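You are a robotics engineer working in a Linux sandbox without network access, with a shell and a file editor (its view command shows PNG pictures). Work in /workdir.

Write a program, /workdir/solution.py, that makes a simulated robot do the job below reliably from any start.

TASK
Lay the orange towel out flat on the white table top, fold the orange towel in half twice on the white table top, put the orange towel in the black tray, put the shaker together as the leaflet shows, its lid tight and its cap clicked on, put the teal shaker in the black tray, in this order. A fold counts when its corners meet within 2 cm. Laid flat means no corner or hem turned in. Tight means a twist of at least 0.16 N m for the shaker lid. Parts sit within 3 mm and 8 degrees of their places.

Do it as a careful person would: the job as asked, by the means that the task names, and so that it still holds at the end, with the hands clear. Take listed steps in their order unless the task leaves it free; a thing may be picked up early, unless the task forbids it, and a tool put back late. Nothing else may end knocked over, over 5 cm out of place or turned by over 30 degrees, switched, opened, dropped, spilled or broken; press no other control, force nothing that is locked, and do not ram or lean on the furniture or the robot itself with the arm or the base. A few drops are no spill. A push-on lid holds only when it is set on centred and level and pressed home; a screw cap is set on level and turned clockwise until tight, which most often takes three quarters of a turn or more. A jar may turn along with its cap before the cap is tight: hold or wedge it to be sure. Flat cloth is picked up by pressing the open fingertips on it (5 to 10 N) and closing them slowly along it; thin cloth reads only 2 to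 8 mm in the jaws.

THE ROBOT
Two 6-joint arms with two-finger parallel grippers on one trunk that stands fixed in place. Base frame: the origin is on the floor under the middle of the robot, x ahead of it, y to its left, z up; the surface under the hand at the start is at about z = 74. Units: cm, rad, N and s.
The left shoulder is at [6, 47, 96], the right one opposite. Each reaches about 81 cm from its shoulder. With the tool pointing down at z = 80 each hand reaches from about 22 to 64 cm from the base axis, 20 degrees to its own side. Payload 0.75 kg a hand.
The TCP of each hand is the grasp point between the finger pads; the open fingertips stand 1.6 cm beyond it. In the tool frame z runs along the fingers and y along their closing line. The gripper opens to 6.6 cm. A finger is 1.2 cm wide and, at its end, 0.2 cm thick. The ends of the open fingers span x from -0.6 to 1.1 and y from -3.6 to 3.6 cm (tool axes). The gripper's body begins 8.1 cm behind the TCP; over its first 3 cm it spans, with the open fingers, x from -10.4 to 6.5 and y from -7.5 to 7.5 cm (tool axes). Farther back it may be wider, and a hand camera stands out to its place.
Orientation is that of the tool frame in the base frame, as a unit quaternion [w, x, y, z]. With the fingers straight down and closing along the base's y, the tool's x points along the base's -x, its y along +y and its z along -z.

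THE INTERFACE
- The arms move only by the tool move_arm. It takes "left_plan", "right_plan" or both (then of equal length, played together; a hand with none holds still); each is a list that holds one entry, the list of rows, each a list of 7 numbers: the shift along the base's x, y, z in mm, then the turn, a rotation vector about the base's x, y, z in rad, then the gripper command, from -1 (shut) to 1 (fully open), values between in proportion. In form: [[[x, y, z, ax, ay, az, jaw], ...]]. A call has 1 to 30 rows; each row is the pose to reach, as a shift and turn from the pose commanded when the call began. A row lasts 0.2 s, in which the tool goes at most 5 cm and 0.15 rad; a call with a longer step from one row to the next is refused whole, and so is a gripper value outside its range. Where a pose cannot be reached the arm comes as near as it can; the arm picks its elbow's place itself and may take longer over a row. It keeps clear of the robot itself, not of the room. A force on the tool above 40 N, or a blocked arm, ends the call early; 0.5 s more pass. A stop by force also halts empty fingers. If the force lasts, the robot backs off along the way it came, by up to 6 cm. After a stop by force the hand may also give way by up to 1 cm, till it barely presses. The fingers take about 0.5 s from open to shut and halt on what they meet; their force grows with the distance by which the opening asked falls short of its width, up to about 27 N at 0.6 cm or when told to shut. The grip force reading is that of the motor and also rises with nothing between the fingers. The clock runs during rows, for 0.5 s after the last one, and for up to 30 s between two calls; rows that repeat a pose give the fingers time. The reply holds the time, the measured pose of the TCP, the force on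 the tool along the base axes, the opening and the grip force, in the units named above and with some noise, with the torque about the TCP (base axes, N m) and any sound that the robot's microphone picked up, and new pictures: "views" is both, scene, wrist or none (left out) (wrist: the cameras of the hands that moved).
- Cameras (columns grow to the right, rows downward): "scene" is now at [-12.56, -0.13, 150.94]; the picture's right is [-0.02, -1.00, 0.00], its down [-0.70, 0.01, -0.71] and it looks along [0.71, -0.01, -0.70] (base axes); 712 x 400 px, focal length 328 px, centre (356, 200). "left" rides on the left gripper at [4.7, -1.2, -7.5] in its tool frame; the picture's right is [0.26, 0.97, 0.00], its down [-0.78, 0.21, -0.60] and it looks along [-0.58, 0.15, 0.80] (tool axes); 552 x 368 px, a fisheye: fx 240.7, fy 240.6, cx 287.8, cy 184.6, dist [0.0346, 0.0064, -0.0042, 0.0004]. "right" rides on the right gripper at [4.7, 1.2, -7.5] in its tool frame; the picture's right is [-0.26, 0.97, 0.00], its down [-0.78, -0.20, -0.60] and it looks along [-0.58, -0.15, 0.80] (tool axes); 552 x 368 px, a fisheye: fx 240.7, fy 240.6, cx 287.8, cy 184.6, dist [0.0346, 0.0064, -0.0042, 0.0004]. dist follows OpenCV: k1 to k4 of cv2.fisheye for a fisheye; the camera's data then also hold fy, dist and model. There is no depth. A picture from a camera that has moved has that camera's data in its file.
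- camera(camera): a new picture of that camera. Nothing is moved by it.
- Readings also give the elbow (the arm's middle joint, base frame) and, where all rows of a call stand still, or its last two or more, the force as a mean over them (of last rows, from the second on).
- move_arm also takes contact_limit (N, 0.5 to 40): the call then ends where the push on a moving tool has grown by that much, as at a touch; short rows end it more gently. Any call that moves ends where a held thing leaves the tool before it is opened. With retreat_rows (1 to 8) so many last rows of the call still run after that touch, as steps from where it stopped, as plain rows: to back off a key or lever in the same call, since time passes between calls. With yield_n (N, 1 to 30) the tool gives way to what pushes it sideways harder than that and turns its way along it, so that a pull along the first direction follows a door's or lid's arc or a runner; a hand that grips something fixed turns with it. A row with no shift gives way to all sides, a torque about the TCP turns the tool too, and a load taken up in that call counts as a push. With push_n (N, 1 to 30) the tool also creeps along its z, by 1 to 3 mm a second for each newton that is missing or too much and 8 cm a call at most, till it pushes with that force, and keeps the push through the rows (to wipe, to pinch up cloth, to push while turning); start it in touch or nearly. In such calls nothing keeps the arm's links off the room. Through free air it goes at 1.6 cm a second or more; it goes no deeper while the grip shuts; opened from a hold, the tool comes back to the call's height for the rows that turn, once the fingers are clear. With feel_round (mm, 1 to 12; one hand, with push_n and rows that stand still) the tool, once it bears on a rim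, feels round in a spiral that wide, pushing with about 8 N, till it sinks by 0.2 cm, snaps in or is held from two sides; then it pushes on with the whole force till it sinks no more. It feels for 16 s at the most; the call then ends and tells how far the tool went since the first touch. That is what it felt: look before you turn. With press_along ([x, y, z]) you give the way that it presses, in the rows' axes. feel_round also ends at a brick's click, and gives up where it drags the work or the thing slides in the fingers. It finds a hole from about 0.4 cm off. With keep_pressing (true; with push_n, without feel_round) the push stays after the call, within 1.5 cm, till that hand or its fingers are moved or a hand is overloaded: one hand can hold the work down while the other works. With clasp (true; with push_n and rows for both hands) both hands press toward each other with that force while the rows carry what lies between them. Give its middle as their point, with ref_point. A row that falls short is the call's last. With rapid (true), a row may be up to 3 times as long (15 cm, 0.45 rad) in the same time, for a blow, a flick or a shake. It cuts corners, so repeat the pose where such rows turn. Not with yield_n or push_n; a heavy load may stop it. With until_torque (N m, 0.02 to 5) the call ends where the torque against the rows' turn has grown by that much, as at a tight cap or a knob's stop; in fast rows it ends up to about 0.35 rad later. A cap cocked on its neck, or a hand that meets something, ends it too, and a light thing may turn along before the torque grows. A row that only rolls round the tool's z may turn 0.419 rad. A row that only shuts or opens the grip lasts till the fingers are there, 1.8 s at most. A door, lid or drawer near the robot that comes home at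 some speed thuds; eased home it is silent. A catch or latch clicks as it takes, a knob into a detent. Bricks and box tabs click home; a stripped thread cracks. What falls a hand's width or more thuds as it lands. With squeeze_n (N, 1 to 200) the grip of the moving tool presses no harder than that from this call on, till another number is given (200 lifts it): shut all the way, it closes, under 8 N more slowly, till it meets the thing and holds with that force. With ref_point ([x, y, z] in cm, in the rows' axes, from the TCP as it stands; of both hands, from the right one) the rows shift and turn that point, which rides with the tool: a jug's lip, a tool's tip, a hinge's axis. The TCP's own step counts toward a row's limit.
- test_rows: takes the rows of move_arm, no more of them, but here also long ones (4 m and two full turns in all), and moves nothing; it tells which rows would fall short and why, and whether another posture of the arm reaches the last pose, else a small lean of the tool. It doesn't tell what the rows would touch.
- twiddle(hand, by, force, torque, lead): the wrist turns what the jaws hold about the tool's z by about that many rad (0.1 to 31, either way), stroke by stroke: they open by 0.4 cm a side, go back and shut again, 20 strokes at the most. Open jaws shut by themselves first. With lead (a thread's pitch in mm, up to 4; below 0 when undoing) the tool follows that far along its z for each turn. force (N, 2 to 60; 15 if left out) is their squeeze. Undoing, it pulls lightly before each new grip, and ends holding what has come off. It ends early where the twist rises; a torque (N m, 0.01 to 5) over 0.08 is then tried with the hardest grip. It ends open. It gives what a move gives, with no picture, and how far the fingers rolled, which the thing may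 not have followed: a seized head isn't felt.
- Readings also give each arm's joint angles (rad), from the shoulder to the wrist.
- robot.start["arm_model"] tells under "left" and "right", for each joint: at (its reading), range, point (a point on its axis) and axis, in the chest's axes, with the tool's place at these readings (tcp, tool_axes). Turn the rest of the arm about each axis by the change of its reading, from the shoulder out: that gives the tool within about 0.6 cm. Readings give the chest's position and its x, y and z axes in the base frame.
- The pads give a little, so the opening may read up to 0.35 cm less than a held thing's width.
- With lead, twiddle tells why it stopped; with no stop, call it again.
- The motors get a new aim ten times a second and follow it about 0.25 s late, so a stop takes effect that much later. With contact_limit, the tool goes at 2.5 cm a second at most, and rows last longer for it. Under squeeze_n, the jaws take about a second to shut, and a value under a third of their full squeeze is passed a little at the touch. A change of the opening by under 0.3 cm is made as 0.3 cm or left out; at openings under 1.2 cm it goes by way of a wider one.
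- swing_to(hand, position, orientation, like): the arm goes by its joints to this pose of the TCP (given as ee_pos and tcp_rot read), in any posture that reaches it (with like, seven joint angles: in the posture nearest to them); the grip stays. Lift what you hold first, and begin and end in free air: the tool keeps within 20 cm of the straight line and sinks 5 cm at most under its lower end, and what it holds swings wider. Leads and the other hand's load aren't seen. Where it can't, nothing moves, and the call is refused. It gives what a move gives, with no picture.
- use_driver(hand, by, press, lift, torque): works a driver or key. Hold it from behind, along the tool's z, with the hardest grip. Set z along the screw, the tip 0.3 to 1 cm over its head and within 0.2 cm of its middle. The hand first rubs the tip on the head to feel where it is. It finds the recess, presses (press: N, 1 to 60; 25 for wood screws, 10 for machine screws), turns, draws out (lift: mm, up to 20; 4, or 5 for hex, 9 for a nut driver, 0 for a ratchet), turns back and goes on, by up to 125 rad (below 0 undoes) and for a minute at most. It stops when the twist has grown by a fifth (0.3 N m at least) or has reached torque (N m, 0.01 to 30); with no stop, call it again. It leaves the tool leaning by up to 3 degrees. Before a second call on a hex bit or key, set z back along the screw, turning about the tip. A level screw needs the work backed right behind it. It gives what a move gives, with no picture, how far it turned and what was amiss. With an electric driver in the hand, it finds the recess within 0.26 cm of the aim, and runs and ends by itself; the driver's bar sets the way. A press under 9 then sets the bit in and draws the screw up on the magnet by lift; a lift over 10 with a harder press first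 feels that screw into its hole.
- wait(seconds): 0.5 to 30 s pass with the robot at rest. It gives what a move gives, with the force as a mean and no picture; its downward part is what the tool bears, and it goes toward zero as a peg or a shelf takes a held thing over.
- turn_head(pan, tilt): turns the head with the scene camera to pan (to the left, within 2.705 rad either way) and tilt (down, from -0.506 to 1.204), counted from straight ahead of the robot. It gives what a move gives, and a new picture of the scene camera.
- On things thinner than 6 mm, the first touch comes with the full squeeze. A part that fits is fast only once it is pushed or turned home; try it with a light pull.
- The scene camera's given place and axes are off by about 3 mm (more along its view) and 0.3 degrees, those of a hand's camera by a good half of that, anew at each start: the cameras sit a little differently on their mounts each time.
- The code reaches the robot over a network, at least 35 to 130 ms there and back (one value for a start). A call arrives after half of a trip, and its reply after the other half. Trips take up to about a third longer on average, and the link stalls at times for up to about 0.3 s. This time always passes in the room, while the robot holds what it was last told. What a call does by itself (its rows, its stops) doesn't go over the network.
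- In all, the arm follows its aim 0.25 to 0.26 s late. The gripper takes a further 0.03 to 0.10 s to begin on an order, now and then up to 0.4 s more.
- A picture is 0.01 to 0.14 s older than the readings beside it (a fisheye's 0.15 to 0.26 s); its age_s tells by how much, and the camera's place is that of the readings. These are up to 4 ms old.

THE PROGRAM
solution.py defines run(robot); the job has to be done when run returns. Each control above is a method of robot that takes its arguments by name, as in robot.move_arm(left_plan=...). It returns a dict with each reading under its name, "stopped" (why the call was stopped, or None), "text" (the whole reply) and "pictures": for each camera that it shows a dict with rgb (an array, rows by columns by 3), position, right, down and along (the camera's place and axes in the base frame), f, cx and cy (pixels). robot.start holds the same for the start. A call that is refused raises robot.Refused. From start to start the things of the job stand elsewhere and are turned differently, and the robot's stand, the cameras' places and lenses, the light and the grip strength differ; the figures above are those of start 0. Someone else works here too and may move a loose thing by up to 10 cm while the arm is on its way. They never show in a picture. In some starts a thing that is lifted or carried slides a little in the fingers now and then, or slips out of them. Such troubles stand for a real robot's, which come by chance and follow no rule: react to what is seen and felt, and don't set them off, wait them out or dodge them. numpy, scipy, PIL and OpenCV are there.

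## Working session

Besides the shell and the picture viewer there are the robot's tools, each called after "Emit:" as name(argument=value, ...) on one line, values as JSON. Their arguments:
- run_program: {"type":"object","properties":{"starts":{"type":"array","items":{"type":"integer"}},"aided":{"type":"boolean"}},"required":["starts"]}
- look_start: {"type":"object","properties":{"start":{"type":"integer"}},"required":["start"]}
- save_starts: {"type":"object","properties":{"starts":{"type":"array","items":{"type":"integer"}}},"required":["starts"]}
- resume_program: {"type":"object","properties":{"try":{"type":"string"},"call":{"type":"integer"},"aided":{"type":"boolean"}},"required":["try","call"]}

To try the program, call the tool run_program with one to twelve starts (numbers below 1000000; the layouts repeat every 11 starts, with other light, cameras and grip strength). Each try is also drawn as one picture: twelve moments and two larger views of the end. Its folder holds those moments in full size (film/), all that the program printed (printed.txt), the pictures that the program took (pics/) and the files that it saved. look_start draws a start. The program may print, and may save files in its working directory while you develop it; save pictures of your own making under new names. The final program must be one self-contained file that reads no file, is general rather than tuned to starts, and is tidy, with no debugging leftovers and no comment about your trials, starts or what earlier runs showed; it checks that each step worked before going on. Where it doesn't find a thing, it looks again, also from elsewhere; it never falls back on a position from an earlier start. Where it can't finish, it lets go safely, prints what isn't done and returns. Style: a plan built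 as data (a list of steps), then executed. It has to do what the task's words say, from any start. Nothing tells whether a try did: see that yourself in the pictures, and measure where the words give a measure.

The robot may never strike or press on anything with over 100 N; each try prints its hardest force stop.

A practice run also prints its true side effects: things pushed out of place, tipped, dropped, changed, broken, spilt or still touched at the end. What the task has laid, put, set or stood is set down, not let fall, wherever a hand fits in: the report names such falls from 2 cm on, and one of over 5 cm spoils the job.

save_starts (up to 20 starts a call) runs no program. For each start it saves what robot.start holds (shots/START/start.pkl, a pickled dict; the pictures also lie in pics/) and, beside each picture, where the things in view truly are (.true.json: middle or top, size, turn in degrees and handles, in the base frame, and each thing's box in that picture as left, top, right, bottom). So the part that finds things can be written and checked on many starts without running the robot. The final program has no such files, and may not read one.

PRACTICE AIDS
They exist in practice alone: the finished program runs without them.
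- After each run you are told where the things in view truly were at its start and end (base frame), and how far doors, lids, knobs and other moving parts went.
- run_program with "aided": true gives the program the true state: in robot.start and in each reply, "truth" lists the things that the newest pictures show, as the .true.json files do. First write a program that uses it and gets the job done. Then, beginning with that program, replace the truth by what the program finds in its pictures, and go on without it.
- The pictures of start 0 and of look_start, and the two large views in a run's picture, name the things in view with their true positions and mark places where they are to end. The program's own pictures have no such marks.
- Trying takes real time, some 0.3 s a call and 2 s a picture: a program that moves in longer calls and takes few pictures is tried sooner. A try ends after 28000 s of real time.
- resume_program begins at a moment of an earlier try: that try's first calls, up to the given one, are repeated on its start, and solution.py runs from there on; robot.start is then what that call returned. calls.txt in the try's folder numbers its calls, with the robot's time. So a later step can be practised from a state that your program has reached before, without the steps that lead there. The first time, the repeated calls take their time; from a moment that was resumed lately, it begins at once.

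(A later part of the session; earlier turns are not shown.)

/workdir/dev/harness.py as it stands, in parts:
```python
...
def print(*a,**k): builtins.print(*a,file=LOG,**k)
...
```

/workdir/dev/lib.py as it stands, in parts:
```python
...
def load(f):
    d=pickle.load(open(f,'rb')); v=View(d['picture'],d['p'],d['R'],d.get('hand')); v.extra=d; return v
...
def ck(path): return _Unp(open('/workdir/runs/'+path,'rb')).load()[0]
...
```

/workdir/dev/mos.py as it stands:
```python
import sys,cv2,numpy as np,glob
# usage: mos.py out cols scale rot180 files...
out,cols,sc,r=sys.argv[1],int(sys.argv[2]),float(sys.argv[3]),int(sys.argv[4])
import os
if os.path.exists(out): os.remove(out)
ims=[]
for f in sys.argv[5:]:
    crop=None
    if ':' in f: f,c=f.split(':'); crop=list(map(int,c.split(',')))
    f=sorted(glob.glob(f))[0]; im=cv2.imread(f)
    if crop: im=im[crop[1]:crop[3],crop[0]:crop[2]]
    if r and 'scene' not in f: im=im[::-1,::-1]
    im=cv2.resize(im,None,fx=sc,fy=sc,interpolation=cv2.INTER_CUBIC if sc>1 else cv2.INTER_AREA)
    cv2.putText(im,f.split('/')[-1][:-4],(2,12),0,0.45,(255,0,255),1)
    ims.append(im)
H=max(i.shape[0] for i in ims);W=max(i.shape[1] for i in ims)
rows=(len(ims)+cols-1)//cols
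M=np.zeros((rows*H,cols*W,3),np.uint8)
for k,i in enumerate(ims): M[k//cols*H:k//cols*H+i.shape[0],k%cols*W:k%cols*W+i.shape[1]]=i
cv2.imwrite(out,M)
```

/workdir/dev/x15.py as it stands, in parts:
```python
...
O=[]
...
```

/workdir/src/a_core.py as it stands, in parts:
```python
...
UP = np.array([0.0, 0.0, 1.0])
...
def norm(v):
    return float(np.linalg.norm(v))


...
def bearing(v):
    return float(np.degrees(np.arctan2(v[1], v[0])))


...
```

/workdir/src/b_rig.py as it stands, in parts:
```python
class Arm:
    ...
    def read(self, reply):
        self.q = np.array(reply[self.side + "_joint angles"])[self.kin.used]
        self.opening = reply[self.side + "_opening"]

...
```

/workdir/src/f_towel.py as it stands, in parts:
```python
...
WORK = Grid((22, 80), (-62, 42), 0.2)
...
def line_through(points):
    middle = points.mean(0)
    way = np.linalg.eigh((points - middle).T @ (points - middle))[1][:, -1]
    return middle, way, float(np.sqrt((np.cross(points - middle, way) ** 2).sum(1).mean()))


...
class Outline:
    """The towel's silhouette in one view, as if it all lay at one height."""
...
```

```bash
cd /workdir; grep -A2 "DRAG\|CHECK" runs/051_start25/log.txt | grep -v "^--\|^==\|^>>\|^PINCH" | cut -c1-200; python3 dev/mos.py /tmp/a.png 4 0.9 0 $(for f in runs/051*/v/*drag*png; do echo $f:100,0,460,260; done)
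```

```text
CHECK fold_lengthwise True c306 t564 gaps [0.1  1.12]
DRAG up 0.9 open 0.0 shift [-1.5  0. ] tips [32.75 19.8  74.97] moved [-1.47  0.18 -0.05] Fz 2.9 -4.7 
     moves [-1.3 -0.1  0. ] [-1.3 -0.1  0. ] [ 0.2 -0.1  0. ] [0.2 0.  0. ] 
     now [0. 0. 0.] [0.  0.1 0.6] [  1.3 -44.    1.3] [  2.3 -44.4   0. ]
DRAG up 0.6 open 0.0 shift [1.5 0. ] tips [31.51 19.87 74.69] moved [ 1.28 -0.25  0.01] Fz 6.3 4.4 
     moves [ 1.  -0.1  0. ] [ 1.   0.  -0.1] [0. 0. 0.] [0. 0. 0.] 
     now [0. 0. 0.] [0.  0.2 0.5] [  0.3 -43.9   1.3] [  1.3 -44.3   0. ]
DRAG up 0.2 open 0.0 shift [-1.5  0. ] tips [32.58 19.73 74.47] moved [-1.27  0.04  0.13] Fz 11.2 1.8 
     moves [-1.1 -0.3  0. ] [-1.2 -0.3  0. ] [0. 0. 0.] [0. 0. 0.] 
     now [0. 0. 0.] [-0.1  0.2  0.5] [  1.4 -43.6   1.3] [  2.4 -44.    0. ]
DRAG up 0.2 open 0.0 shift [0.  1.5] tips [31.08 19.79 74.49] moved [0.22 0.92 0.12] Fz 16.5 1.6 
     moves [0.2 0.8 0. ] [0.3 0.9 0. ] [ 0.1  0.1 -0.1] [0.1 0.  0. ] 
     now [0. 0. 0.] [0.  0.3 0.5] [  1.3 -44.3   1.2] [  2.3 -44.8   0. ]
DRAG up 0.5 open 0.0 shift [1.5 0. ] tips [ 32.75 -19.06  74.65] moved [1.6  0.33 0.02] Fz 8.9 5.4 
     moves [0. 0. 0.] [0. 0. 0.] [0.9 0.3 0. ] [0.9 0.3 0. ] 
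     now [0. 0. 0.] [0.  0.3 0.5] [  2.2 -44.    1.2] [  3.2 -44.5   0. ]
DRAG up 0.5 open 0.0 shift [0.  1.5] tips [ 33.61 -18.89  74.62] moved [0.24 1.62 0.02] Fz 8.9 5.6 
     moves [0. 0. 0.] [0. 0. 0.] [0.  0.4 0. ] [-0.1  0.5  0. ] 
     now [0. 0. 0.] [0.  0.3 0.5] [  2.2 -43.6   1.2] [  3.1 -44.    0. ]
DRAG up -0.2 open 0.0 shift [ 0.  -1.5] tips [ 33.92 -18.52  74.52] moved [ 0.19 -0.54  0.12] Fz 19.1 5.5 
     moves [0. 0. 0.] [0. 0. 0.] [ 0.1 -0.4  0. ] [ 0.2 -0.4  0. ] 
     now [0. 0. 0.] [0.  0.3 0.5] [  2.3 -44.    1.2] [  3.3 -44.4   0. ]
CHECK fold_crosswise True c401 t714 gaps [0.32 0.71 0.86 1.   1.17 1.77]
DRAG up 2.0 open 0.0 shift [-1.1  1.1] tips [31.89 -2.12 75.8 ] moved [-0.7   0.76 -0.05] Fz 3.4 2.7 
     moves [-0.1  0.4  0. ] [0.  0.4 0. ] [ 0.   0.3 -0.1] [-0.1  0.5 -0.3] 
     now [0. 0. 0.] [0.  0.3 0.5] [-0.5  0.9  0.9] [-0.1 -0.6  2.1]
DRAG up 1.6 open 0.0 shift [-1.1  1.1] tips [31.85 -1.87 75.41] moved [-0.9   1.18  0.02] Fz 4.7 5.2 
     moves [-0.7  1.3  0. ] [-0.8  1.3  0. ] [-0.8  1.4  0. ] [-0.8  1.3 -0.1] 
     now [0. 0. 0.] [-0.1  0.3  0.5] [-0.6  1.   0.9] [-0.2 -0.6  2. ]
DRAG up 1.2 open 0.0 shift [-1.1  1.1] tips [31.06 -0.18 75.35] moved [-0.79  0.91  0.05] Fz 5.1 5.4 
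     moves [-0.7  1.1  0. ] [-0.7  1.1  0. ] [-0.7  1.1  0. ] [-0.7  1.1  0. ] 
     now [0. 0. 0.] [-0.1  0.3  0.5] [-0.6  1.   0.9] [-0.2 -0.6  2. ]
DRAG up 1.2 open 0.0 shift [ 1.1 -1.1] tips [30.53  0.88 75.4 ] moved [ 0.35 -0.81 -0.08] Fz 4.7 0.6 
     moves [0.4 0.  0. ] [ 0.4 -0.1  0. ] [ 0.4 -0.1 -0.1] [0.4 0.  0.1] 
     now [0. 0. 0.] [-0.1  0.2  0.5] [-0.6  0.9  0.8] [-0.2 -0.6  2.1]
DRAG up 0.7 open 0.0 shift [-1.1  1.1] tips [30.45  0.82 75.08] moved [-0.39  0.9  -0.01] Fz 9.4 6.2 
     moves [-0.4  1.   0. ] [-0.3  1.1  0. ] [-0.3  1.1  0.1] [-0.4  1.   0. ] 
     now [0. 0. 0.] [0.  0.3 0.5] [-0.5  1.   0.9] [-0.2 -0.6  2.1]
DRAG up 1.4 open 0.0 shift [1.1 1.1] tips [30.34  1.78 75.31] moved [ 0.92  1.31 -0.02] Fz 6.0 5.4 
     moves [1.  1.4 0. ] [1.  1.3 0. ] [1.  1.4 0. ] [ 1.   1.4 -0.1] 
     now [0. 0. 0.] [0.  0.2 0.5] [-0.5  1.   0.9] [-0.2 -0.6  2. ]
DRAG up 1.4 open 0.0 shift [-1.1 -1.1] tips [31.38  3.18 75.52] moved [-0.9  -1.05 -0.13] Fz 4.3 -1.3 
     moves [-1.  -0.9  0. ] [-1.1 -0.8  0. ] [-1.1 -0.9  0. ] [-1.  -0.8  0. ] 
     now [0. 0. 0.] [-0.1  0.3  0.5] [-0.6  1.   0.9] [-0.2 -0.5  2. ]
```

View /tmp/a.png

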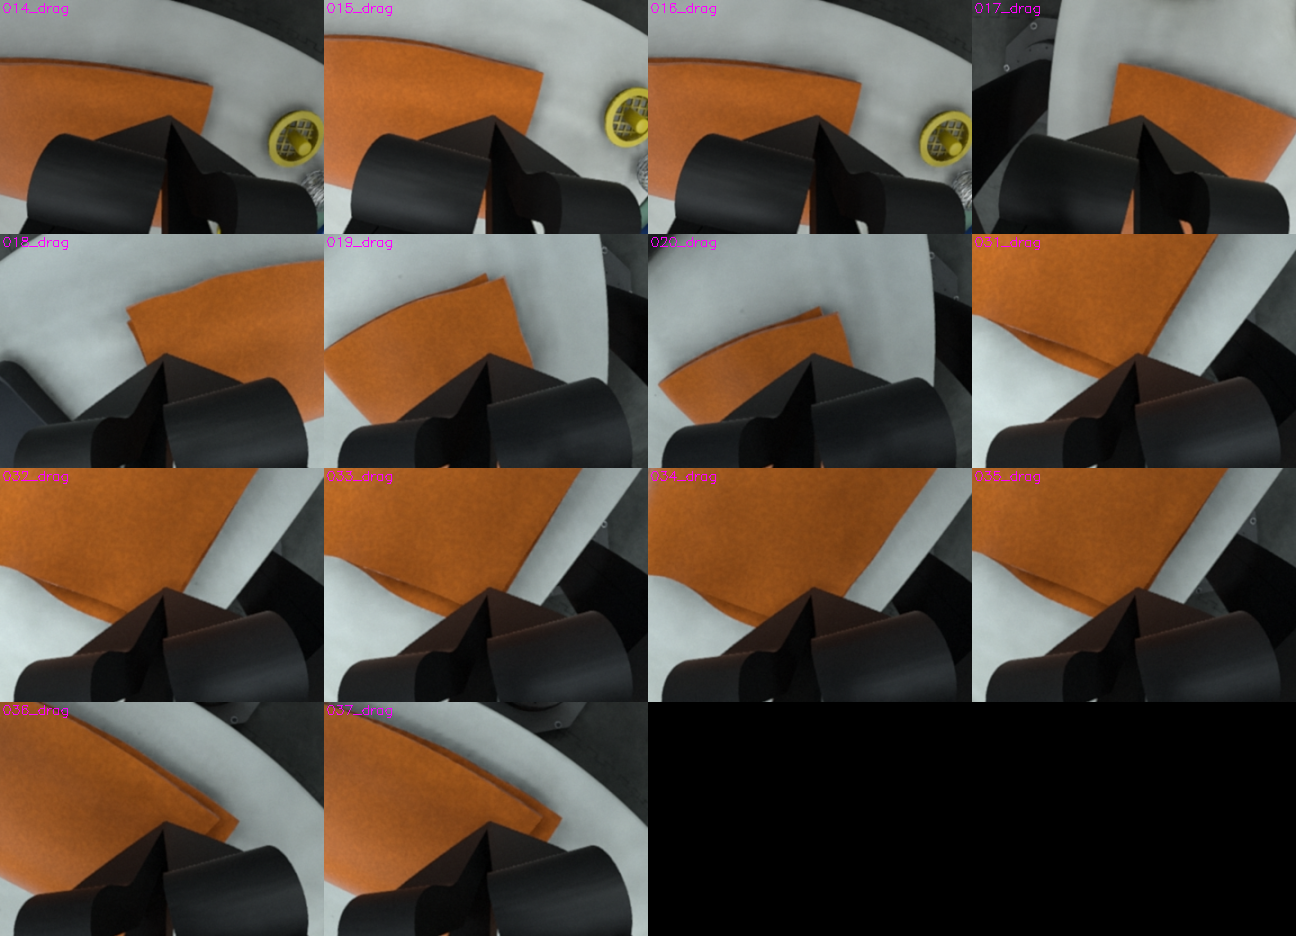

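```bash
cd /workdir; cat dev/lib.py | head -40; grep -h -B1 -A0 "radius 1[5-9]" runs/050_start{22,24,27,29,30,31,32,33}/log.txt | grep " K " | cut -c1-200; grep -h "PINCH \[('r', 2" -A1 runs/050_start{22,24,27,29,30,31,32,33}/log.txt | cut -c1-150 | grep -v "^--"
```

```text
import glob,pickle,json,time,numpy as np
np.set_printoptions(precision=2, suppress=True, linewidth=170)
exec(''.join(open(f).read() for f in sorted(glob.glob('/workdir/src/*.py'))))
def load(f):
    d=pickle.load(open(f,'rb')); v=View(d['picture'],d['p'],d['R'],d.get('hand')); v.extra=d; return v
def shot(n,cam='scene'):
    s=pickle.load(open(f'/workdir/shots/{n}/start.pkl','rb')); v=View(s['pictures'][cam])
    T={t['name']:t for t in json.load(open(f'/workdir/shots/{n}/pics/000_{cam}.true.json'))['things']}
    return v,T
def save(name,im): cv2.imwrite('/workdir/tmp/'+name,im[:,:,::-1] if im.ndim==3 else im)
def mosaic(ims,cols):
    H=max(i.shape[0] for i in ims);W=max(i.shape[1] for i in ims); rows=(len(ims)+cols-1)//cols
    M=np.zeros((rows*H,cols*W,3),np.uint8)
    for k,i in enumerate(ims): M[k//cols*H:k//cols*H+i.shape[0],k%cols*W:k%cols*W+i.shape[1]]=i if i.ndim==3 else i[...,None]
    return M
PAL=np.array([(255,255,255),(150,150,150),(255,0,255),(0,0,0),(255,230,0),(255,110,0),(0,160,160),(0,0,200)],np.uint8)
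def draw(im,v,part,foot,axes=np.eye(3),col=(255,0,0),z=1):
    m=part.mask(v,foot,axes,np.zeros(2,int),np.array(v.rgb.shape[1::-1]),z)
    cs,_=cv2.findContours(m,cv2.RETR_LIST,cv2.CHAIN_APPROX_NONE); cv2.drawContours(im,cs,-1,col,1); return im
NAMES={'teal shaker':BOTTLE,'whisk ball':BALL,'carry ring':RING,'yellow strainer':STRAINER,'shaker lid':LID,'spout cap':CAP}
def true_foot(t):
    c=at(t['centre'],t['foot_top_z'][0])
    return c-1.2*heading(t['yaw']) if t['name']=='carry ring' else c
class _Unp(pickle.Unpickler):
    def persistent_load(s, n): return globals()[n]
def ck(path): return _Unp(open('/workdir/runs/'+path,'rb')).load()[0]
def pic(path):
    d=json.load(open(path[:-4]+'.json')); d=dict(d.get('camera',d)); d['rgb']=cv2.imread(path)[:,:,::-1].copy(); return d
def calviews(run,name='room'):
    """The 17 calibration views of a run, calibrated."""
    job=ck('%s/ck_%s.pkl'%(run,name)); rig=job.rig; views=[]; P='/workdir/runs/%s/pics/'%run
    for arm in rig.arms:
        fs=sorted(glob.glob(P+'*_%s.png'%arm.side)); p0=pic(fs[0]); 
        for f in fs[1:9]:
            d=pic(f); Rc=camera_axes(d); s=arm.sign
            mount=np.array([[0.26*s,0.97,0],[-0.78,0.21*s,-0.6],[-0.58,0.15*s,0.8]]).T; mount=Rotation.from_matrix(mount).as_matrix()
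            R=Rc@mount.T; p=np.array(d['position'])-R@[4.7,-1.2*s,-7.5]
            o,sh=arm.offsets,arm.shift; arm.offsets,arm.shift=np.zeros(6),np.zeros(3); q=arm.solve(p,R); arm.offsets,arm.shift=o,sh
            views.append(arm.view(d,q))
    views.append(rig.scene(pic(sorted(glob.glob(P+'*scene.png'))[1])))
     K r [28.73  1.28] radius 17.40 excess 5.82 tips [ 34.28 -20.79  91.22] [[28.5, 1.0, 74.4], [30.2, -20.9, 91.7], [29.5, -19.7, 91.5], [28.4, 1.5, 75.3]]
     K r [28.8   1.31] radius 17.97 excess 0.94 tips [33.92 -8.6  87.46] [[28.5, 1.0, 74.4], [29.8, -9.1, 88.5], [29.0, -7.8, 88.4], [28.4, 1.5, 75.3]]
     K r [28.21 -2.14] radius 17.40 excess 6.05 tips [ 33.46 -24.98  91.17] [[29.3, -3.2, 74.3], [28.1, -23.9, 91.4], [27.5, -22.8, 91.1], [27.9, -2.4, 75.3]]
     K r [28.34 -2.2 ] radius 18.20 excess 0.40 tips [ 34.37 -12.19  87.62] [[29.3, -3.2, 74.3], [29.7, -10.3, 87.3], [29.3, -8.7, 86.8], [27.9, -2.4, 75.3]]
     K r [25.77 -4.58] radius 17.40 excess 4.78 tips [ 31.32 -26.42  91.36] [[26.1, -4.5, 75.0], [28.0, -22.5, 93.1], [28.5, -26.3, 92.2], [26.2, -4.9, 74.3]]
     K r [25.94 -4.56] radius 16.93 excess 1.12 tips [ 30.83 -15.07  86.71] [[26.1, -4.5, 75.0], [27.5, -11.1, 88.1], [28.0, -15.1, 87.5], [26.2, -4.9, 74.3]]
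     K r [29.4  -3.85] radius 17.40 excess 6.15 tips [ 37.39 -25.45  91.23] [[30.0, -3.7, 75.1], [32.8, -20.9, 91.4], [32.2, -23.2, 93.3], [29.8, -4.3, 74.4]]
     K r [29.39 -3.91] radius 18.30 excess -0.09 tips [ 36.68 -13.22  87.77] [[30.0, -3.7, 75.1], [33.2, -8.4, 87.3], [31.6, -11.2, 90.0], [29.8, -4.3, 74.4]]
     K r [27.52  2.68] radius 17.40 excess 2.75 tips [ 30.3  -20.    91.17] [[28.0, 2.2, 74.3], [28.1, -19.6, 93.9], [25.7, -17.3, 92.0], [27.6, 2.5, 76.2]]
     K r [27.58  2.79] radius 15.95 excess 1.24 tips [31.14 -8.84 86.04] [[28.0, 2.2, 74.3], [28.8, -9.2, 88.8], [26.9, -5.4, 86.4], [27.6, 2.5, 76.2]]
     K r [27.16 -0.4 ] radius 17.40 excess 5.79 tips [ 34.17 -21.97  91.31] [[27.3, 0.0, 74.9], [31.0, -19.0, 92.5], [30.3, -22.1, 90.9], [27.1, -0.5, 74.4]]
     K r [27.21 -0.32] radius 17.94 excess 1.02 tips [33.11 -9.95 87.49] [[27.3, 0.0, 74.9], [30.1, -6.8, 88.5], [29.2, -10.1, 86.8], [27.1, -0.5, 74.4]]
     K r [28.36 -1.11] radius 17.40 excess 6.06 tips [ 36.01 -23.06  91.26] [[28.7, -0.6, 75.4], [33.1, -16.9, 89.8], [29.8, -22.5, 91.8], [28.5, -1.1, 74.9]]
     K r [28.29 -1.07] radius 18.21 excess 1.25 tips [ 35.35 -10.83  87.58] [[28.7, -0.6, 75.4], [31.6, -5.3, 85.8], [29.0, -11.0, 87.8], [28.5, -1.1, 74.9]]
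     K r [28.82 -0.44] radius 17.40 excess 6.01 tips [ 38.17 -21.52  91.43] [[28.7, -0.1, 75.3], [31.3, -20.6, 92.8], [33.5, -23.8, 92.9], [28.5, -0.3, 74.8]]
     K r [28.74 -0.34] radius 18.16 excess 0.20 tips [36.5  -9.31 87.51] [[28.7, -0.1, 75.3], [29.6, -8.4, 89.0], [31.7, -11.3, 89.1], [28.5, -0.3, 74.8]]
PINCH [('r', 2, [35.6, -20.0], 18.0, 0, 4.8, 0.62)]
>> pinch_up c191 [[29.4, 18.7, 74.4], [33.7, -23.3, 77.1], [32.4, -21.8, 78.9], [29.2, 19.1, 75.3]] 0.48 78.9 open 6.59 0.62
PINCH [('r', 2, [34.2, -21.3], 18.0, 0, 4.8, 0.42)]
>> pinch_up c310 [[31.1, 17.7, 74.3], [29.7, -23.3, 77.7], [28.7, -22.7, 78.4], [29.7, 18.5, 75.3]] 0.48 78.9 open 6.54 0.42
PINCH [('r', 2, [32.3, -21.6], 18.0, 0, 4.8, 0.72)]
>> pinch_up c313 [[26.9, 16.9, 75.0], [29.7, -22.6, 80.8], [30.4, -22.8, 76.9], [27.0, 16.4, 74.3]] 0.48 80.8 open 6.57 0.72
PINCH [('r', 2, [37.8, -21.0], 18.0, 0, 4.8, 0.75)]
>> pinch_up c364 [[29.5, 17.7, 75.1], [33.2, -22.4, 81.0], [34.4, -24.6, 78.7], [29.3, 17.1, 74.4]] 0.48 81.0 open 6.57 0.75
PINCH [('r', 2, [33.4, -16.9], 18.0, 0, 4.8, 0.65)]
>> pinch_up c331 [[31.4, 22.0, 74.3], [31.8, -19.9, 77.6], [29.5, -18.4, 78.8], [31.0, 22.2, 76.2]] 0.47 79.6 open 6.6 0.65
PINCH [('r', 2, [35.7, -21.5], 18.0, 0, 4.8, 0.48)]
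>> pinch_up c397 [[26.6, 17.6, 74.9], [34.5, -22.1, 81.2], [33.5, -21.9, 79.0], [26.4, 17.1, 74.4]] 0.48 81.2 open 6.6 0.48
PINCH [('r', 2, [37.4, -18.6], 18.0, 0, 4.8, 0.46)]
>> pinch_up c240 [[28.6, 21.6, 75.4], [32.7, -21.4, 78.3], [33.5, -21.6, 76.0], [28.4, 21.1, 74.9]] 0.47 79.9 open 6.6 0.46
PINCH [('r', 2, [37.6, -20.2], 18.0, 0, 4.8, 0.82)]
>> pinch_up c393 [[26.6, 16.4, 75.3], [33.5, -24.8, 77.5], [35.3, -24.5, 77.0], [26.3, 16.1, 74.8]] 0.46 79.0 open 6.6 0.82
```

```bash
cd /workdir && L=""; for k in 22 24 27 29 30 31 32 33; do c=$(ls runs/050_start$k/v/*close_f2*png | head -1); n=$(basename $c | cut -c1-3); f=$(ls runs/050_start$k/v/*before_open*png | awk -F/ -v n=$n '{if (substr($4,1,3)<n) l=$0} END{print l}'); L="$L $f:320,190,480,310"; done; echo $L > /tmp/L; python3 dev/mos.py /tmp/a.png 4 2.1 0 $L
```

```text
(no output)
```

View /tmp/a.png

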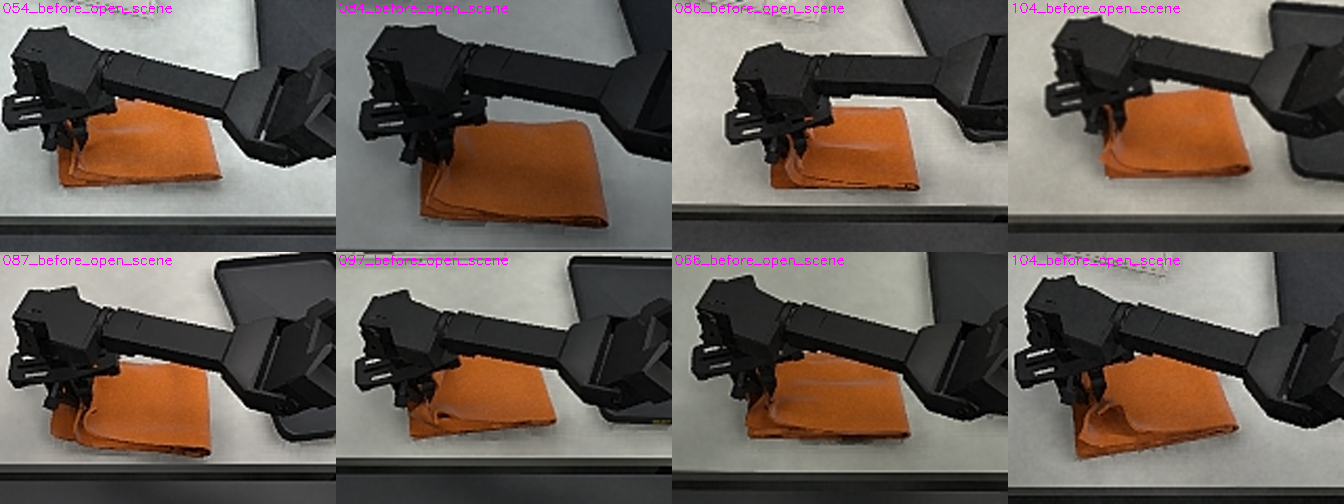

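```bash
cd /workdir && cat > tmp/l1.py <<'E'
exec(open('/workdir/dev/lib.py').read())
for run in sorted(glob.glob('runs/050_start*')+glob.glob('runs/049*')+glob.glob('runs/051*')):
  fs=sorted(glob.glob(run+'/v/*.pkl'))
  if not glob.glob(run+'/ck_fold_lengthwise.pkl'): continue
  job=ck(run[5:]+'/ck_fold_lengthwise.pkl'); job.bench.tray=job.bench.tray[:2]
  for i,f in enumerate(fs):
    if 'fold_crosswise_scene' not in f: continue
    b=[g for g in fs[:i] if 'before_open' in g][-1]; v=load(b); e=load(f)
    c=np.array(v.extra['truth']['own_corners']); c1=np.array(e.extra['truth']['own_corners'])
    s=[g for g in fs[:i] if 'fold_lengthwise_scene' in g][-1]; c0=np.array(load(s).extra['truth']['own_corners'])
    g=np.argsort(-c0[:,1]); O=sorted(g[:2],key=lambda k:c0[k,2])+sorted(g[2:],key=lambda k:-c0[k,2])
    if c0[O[2],2]-c0[O[3],2]<0.2: O[2:]=sorted(g[2:],key=lambda k:-c0[k,1])
    A=c[O[0]]; out=Outline(job.bench,v,WORK,1.1); P=out.points[out.true]
    near=P[(P[:,1]<A[1]-4)&(P[:,1]>A[1]-19)&(P[:,0]<A[0]+4)]; m,w,r=line_through(near); w=w*np.sign(w[1]); ah=np.cross(w,UP)
    q=np.c_[(P-A)@ah,(P-A)@w]; Ls=[-q[(abs(q[:,0]-x)<0.8)&(q[:,1]<-15),1].mean() for x in (1.5,4,7,10)]
    F=(c1[O]-c1[O[0]])@np.c_[ah,w]
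    print(run[5:],'L1',np.round(Ls,1),'dir %.1f'%bearing(ah),'B',F[1].round(1),'C',F[2].round(1),'D',F[3].round(1),'meanY %.1f'%F[2:,1].mean(), 'strip len %.1f'%norm((c0[O[0]]-c0[O[3]])[:2]))
E
python3 tmp/l1.py 2>&1 | grep -v Warn
```

```text
  q=np.c_[(P-A)@ah,(P-A)@w]; Ls=[-q[(abs(q[:,0]-x)<0.8)&(q[:,1]<-15),1].mean() for x in (1.5,4,7,10)]
  ret = ret.dtype.type(ret / rcount)
  ret = um.true_divide(
049_start25 L1 [21.7 21.7 21.7 21.6] dir -1.0 B [ 0.8 -0.3] C [2.4 0.8] D [ 1.2 -1.6] meanY -0.4 strip len 44.8
050_start22 L1 [22.1 22.1 22.1  nan] dir 3.5 B [-0.2  0.4] C [ 0.1 -0. ] D [ 1.  -1.3] meanY -0.6 strip len 44.3
050_start23 L1 [nan nan nan nan] dir 0.0 B [0. 0.] C [0. 0.] D [0. 0.] meanY 0.0 strip len 43.9
050_start24 L1 [21.4 21.3 21.2 21. ] dir -2.3 B [-1.4  0.8] C [-1.   0.3] D [-0.2 -0.6] meanY -0.2 strip len 43.7
050_start27 L1 [21.5 21.4 21.6 21.5] dir -0.9 B [-0.1  0.4] C [-0.   1.3] D [ 1.2 -0.1] meanY 0.6 strip len 43.7
050_start29 L1 [20.6 20.4 20.2 20.1] dir 1.7 B [0.2 0.6] C [0.5 2.1] D [0.6 1.7] meanY 1.9 strip len 44.3
050_start30 L1 [21.8 21.9 22.1 22.1] dir -5.0 B [-0.4  0.3] C [-1.8 -1.8] D [-0.4 -1.2] meanY -1.5 strip len 44.2
050_start31 L1 [22.2 22.2 22.2  nan] dir 5.9 B [0.3 0.5] C [1.2 0.8] D [ 0.4 -3.7] meanY -1.4 strip len 43.8
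050_start32 L1 [22.4 22.4 22.3  nan] dir -0.2 B [0.2 0.5] C [0.4 0.8] D [ 0.4 -0.7] meanY 0.1 strip len 44.2
050_start33 L1 [22.1 22.  22.   nan] dir 10.6 B [0.3 0.3] C [0.8 0.8] D [ 2.2 -0.9] meanY -0.1 strip len 44.6
051_start25 L1 [21.7 21.5 21.4 21.3] dir 2.8 B [-0.1  0.3] C [-0.6  1. ] D [-0.1 -0.7] meanY 0.2 strip len 44.5
```

```bash
cd /workdir && cat > tmp/f1x.py <<'E'
import sys,glob,re,numpy as np
np.set_printoptions(precision=1,suppress=True,linewidth=200)
def C(l): return np.array(eval(l[l.index('[['):l.index(']]')+2]))
for d in sorted(glob.glob('/workdir/runs/%s*'%sys.argv[1])):
    L=open(d+'/log.txt').read().split('\n'); on=False
    for i,l in enumerate(L):
        if l.startswith('>> spread'): c=C(l); g=np.argsort(-c[:,1]); o=sorted(g[:2],key=lambda k:c[k,0])+sorted(g[2:],key=lambda k:-c[k,0]); flat=c[o]
        if l.startswith('CHECK spread True'): on=True; seq=[flat]; tags=['flat']
        elif on and '[[' in l and not l.startswith('   box'):
            c=C(l)[o]
            if not np.allclose(c,seq[-1]): seq.append(c); tags.append(l.split()[1][:4])
            if l.startswith('>> fold_len') or l.startswith('>> opened'):
                pass
        if on and l.startswith(('CHECK fold_len','trouble')):
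            on=False; S=np.array(seq); print(d[14:],'far',flat[1:3,0],'A',S[:,0,0],'D',S[:,3,0],tags[1:] if 0 else '')
E
python3 tmp/f1x.py 050; python3 - <<'E'
import json,glob
for n in range(11):
    try:
        T=json.load(open(f'/workdir/shots/{n}/pics/000_scene.true.json'))['things']
        print(n,[(t['name'],t.get('centre') or t.get('middle') or t.get('top'),t.get('yaw'),t.get('size')) for t in T if 'leaf' in t['name'] or 'tray' in t['name']])
    except Exception as e: print(n,e)
E
```

```text
050_start22 far [58.2 58.8] A [29.8 31.5 30.6 30.4 29.4 29.4 29.4] D [29.9 30.1 30.7 30.7 30.8 30.9 30.9] 
050_start23 far [57.4 55.6] A [28.8 28.8 29.  29.  27.7 27.5 27.5] D [26.1 28.7 28.6 28.6 26.2 26.2 26.2] 
050_start24 far [58.7 55.2] A [29.1 32.1 31.7 31.6 31.1 31.2 31.3] D [26.2 28.4 28.4 28.4 28.8 28.9 28.6] 
050_start27 far [57.9 59.6] A [28.6 28.6 28.6 28.6 28.6 26.7 27.  27. ] D [30.2 33.  33.  33.  33.  29.8 29.1 29.6] 
050_start28 far [56.7 56.7] A [27.7 27.9 27.3 27.2 27.  27.  26.1 26.1] D [27.3 27.9 28.2 28.2 28.3 28.3 28.6 28.9] 
050_start29 far [56.8 56.4] A [28.  29.5 28.  28.  25.8 25.9] D [26.9 27.6 28.5 28.5 27.9 27.9] 
050_start29 far [58.7 58.4] A [29.3 30.8 30.7 30.6 29.3 29.3 29.2] D [28.6 31.7 31.7 31.7 31.4 31.4 31.4] 
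050_start30 far [59.  57.7] A [29.5 32.5 32.  31.8 31.4 31.5 31.5] D [29.  29.3 29.5 29.5 28.9 28.8 28.8] 
050_start31 far [57.4 57.6] A [28.8 28.3 28.3 28.2 28.2 28.2 28.2 28.2 28.2 26.4 26.4 26.4] D [28.1 31.1 31.1 31.1 31.1 31.1 31.1 31.1 31.1 31.4 31.4 31.4] 
050_start32 far [57.5 58.7] A [28.7 29.4 29.2 29.2 28.8 28.5 28.4] D [29.1 29.6 30.1 30.1 30.6 30.5 30.5] 
050_start33 far [56.8 58. ] A [27.9 27.8 27.8 27.8 26.  26.1 26.1] D [28.5 31.5 31.5 31.5 31.8 32.  32. ] 
0 [('black tray', [52.1, -42.5, 74.4], -99.0, [22.4, 34.4])]
1 [('black tray', [50.9, -41.2, 74.4], -83.0, [22.4, 34.4]), ('black tray', [50.9, -41.2, 75.4], -83.0, [23.0, 35.0, 2.8])]
2 [('black tray', [56.2, -45.7, 74.4], -88.0, [22.4, 34.4])]
3 [('black tray', [50.7, -39.1, 74.4], -77.0, [22.4, 34.4])]
4 [('black tray', [50.0, -40.0, 74.4], -104.0, [22.4, 34.4])]
5 [('black tray', [53.4, -43.9, 74.4], -83.0, [22.4, 34.4]), ('black tray', [53.4, -43.9, 75.4], -83.0, [23.0, 35.0, 2.8])]
6 [('black tray', [59.6, -39.9, 74.4], -86.0, [22.4, 34.4])]
7 [('black tray', [46.1, -43.7, 74.4], -97.0, [22.4, 34.4])]
8 [('black tray', [46.0, -38.6, 74.4], -83.0, [22.4, 34.4])]
9 [('black tray', [47.0, -41.1, 74.4], -92.0, [22.4, 34.4]), ('black tray', [47.0, -41.1, 75.4], -92.0, [23.0, 35.0, 2.8])]
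10 [('black tray', [49.9, -41.2, 74.4], -97.0, [22.4, 34.4]), ('black tray', [49.9, -41.2, 75.4], -97.0, [23.0, 35.0, 2.8])]
```

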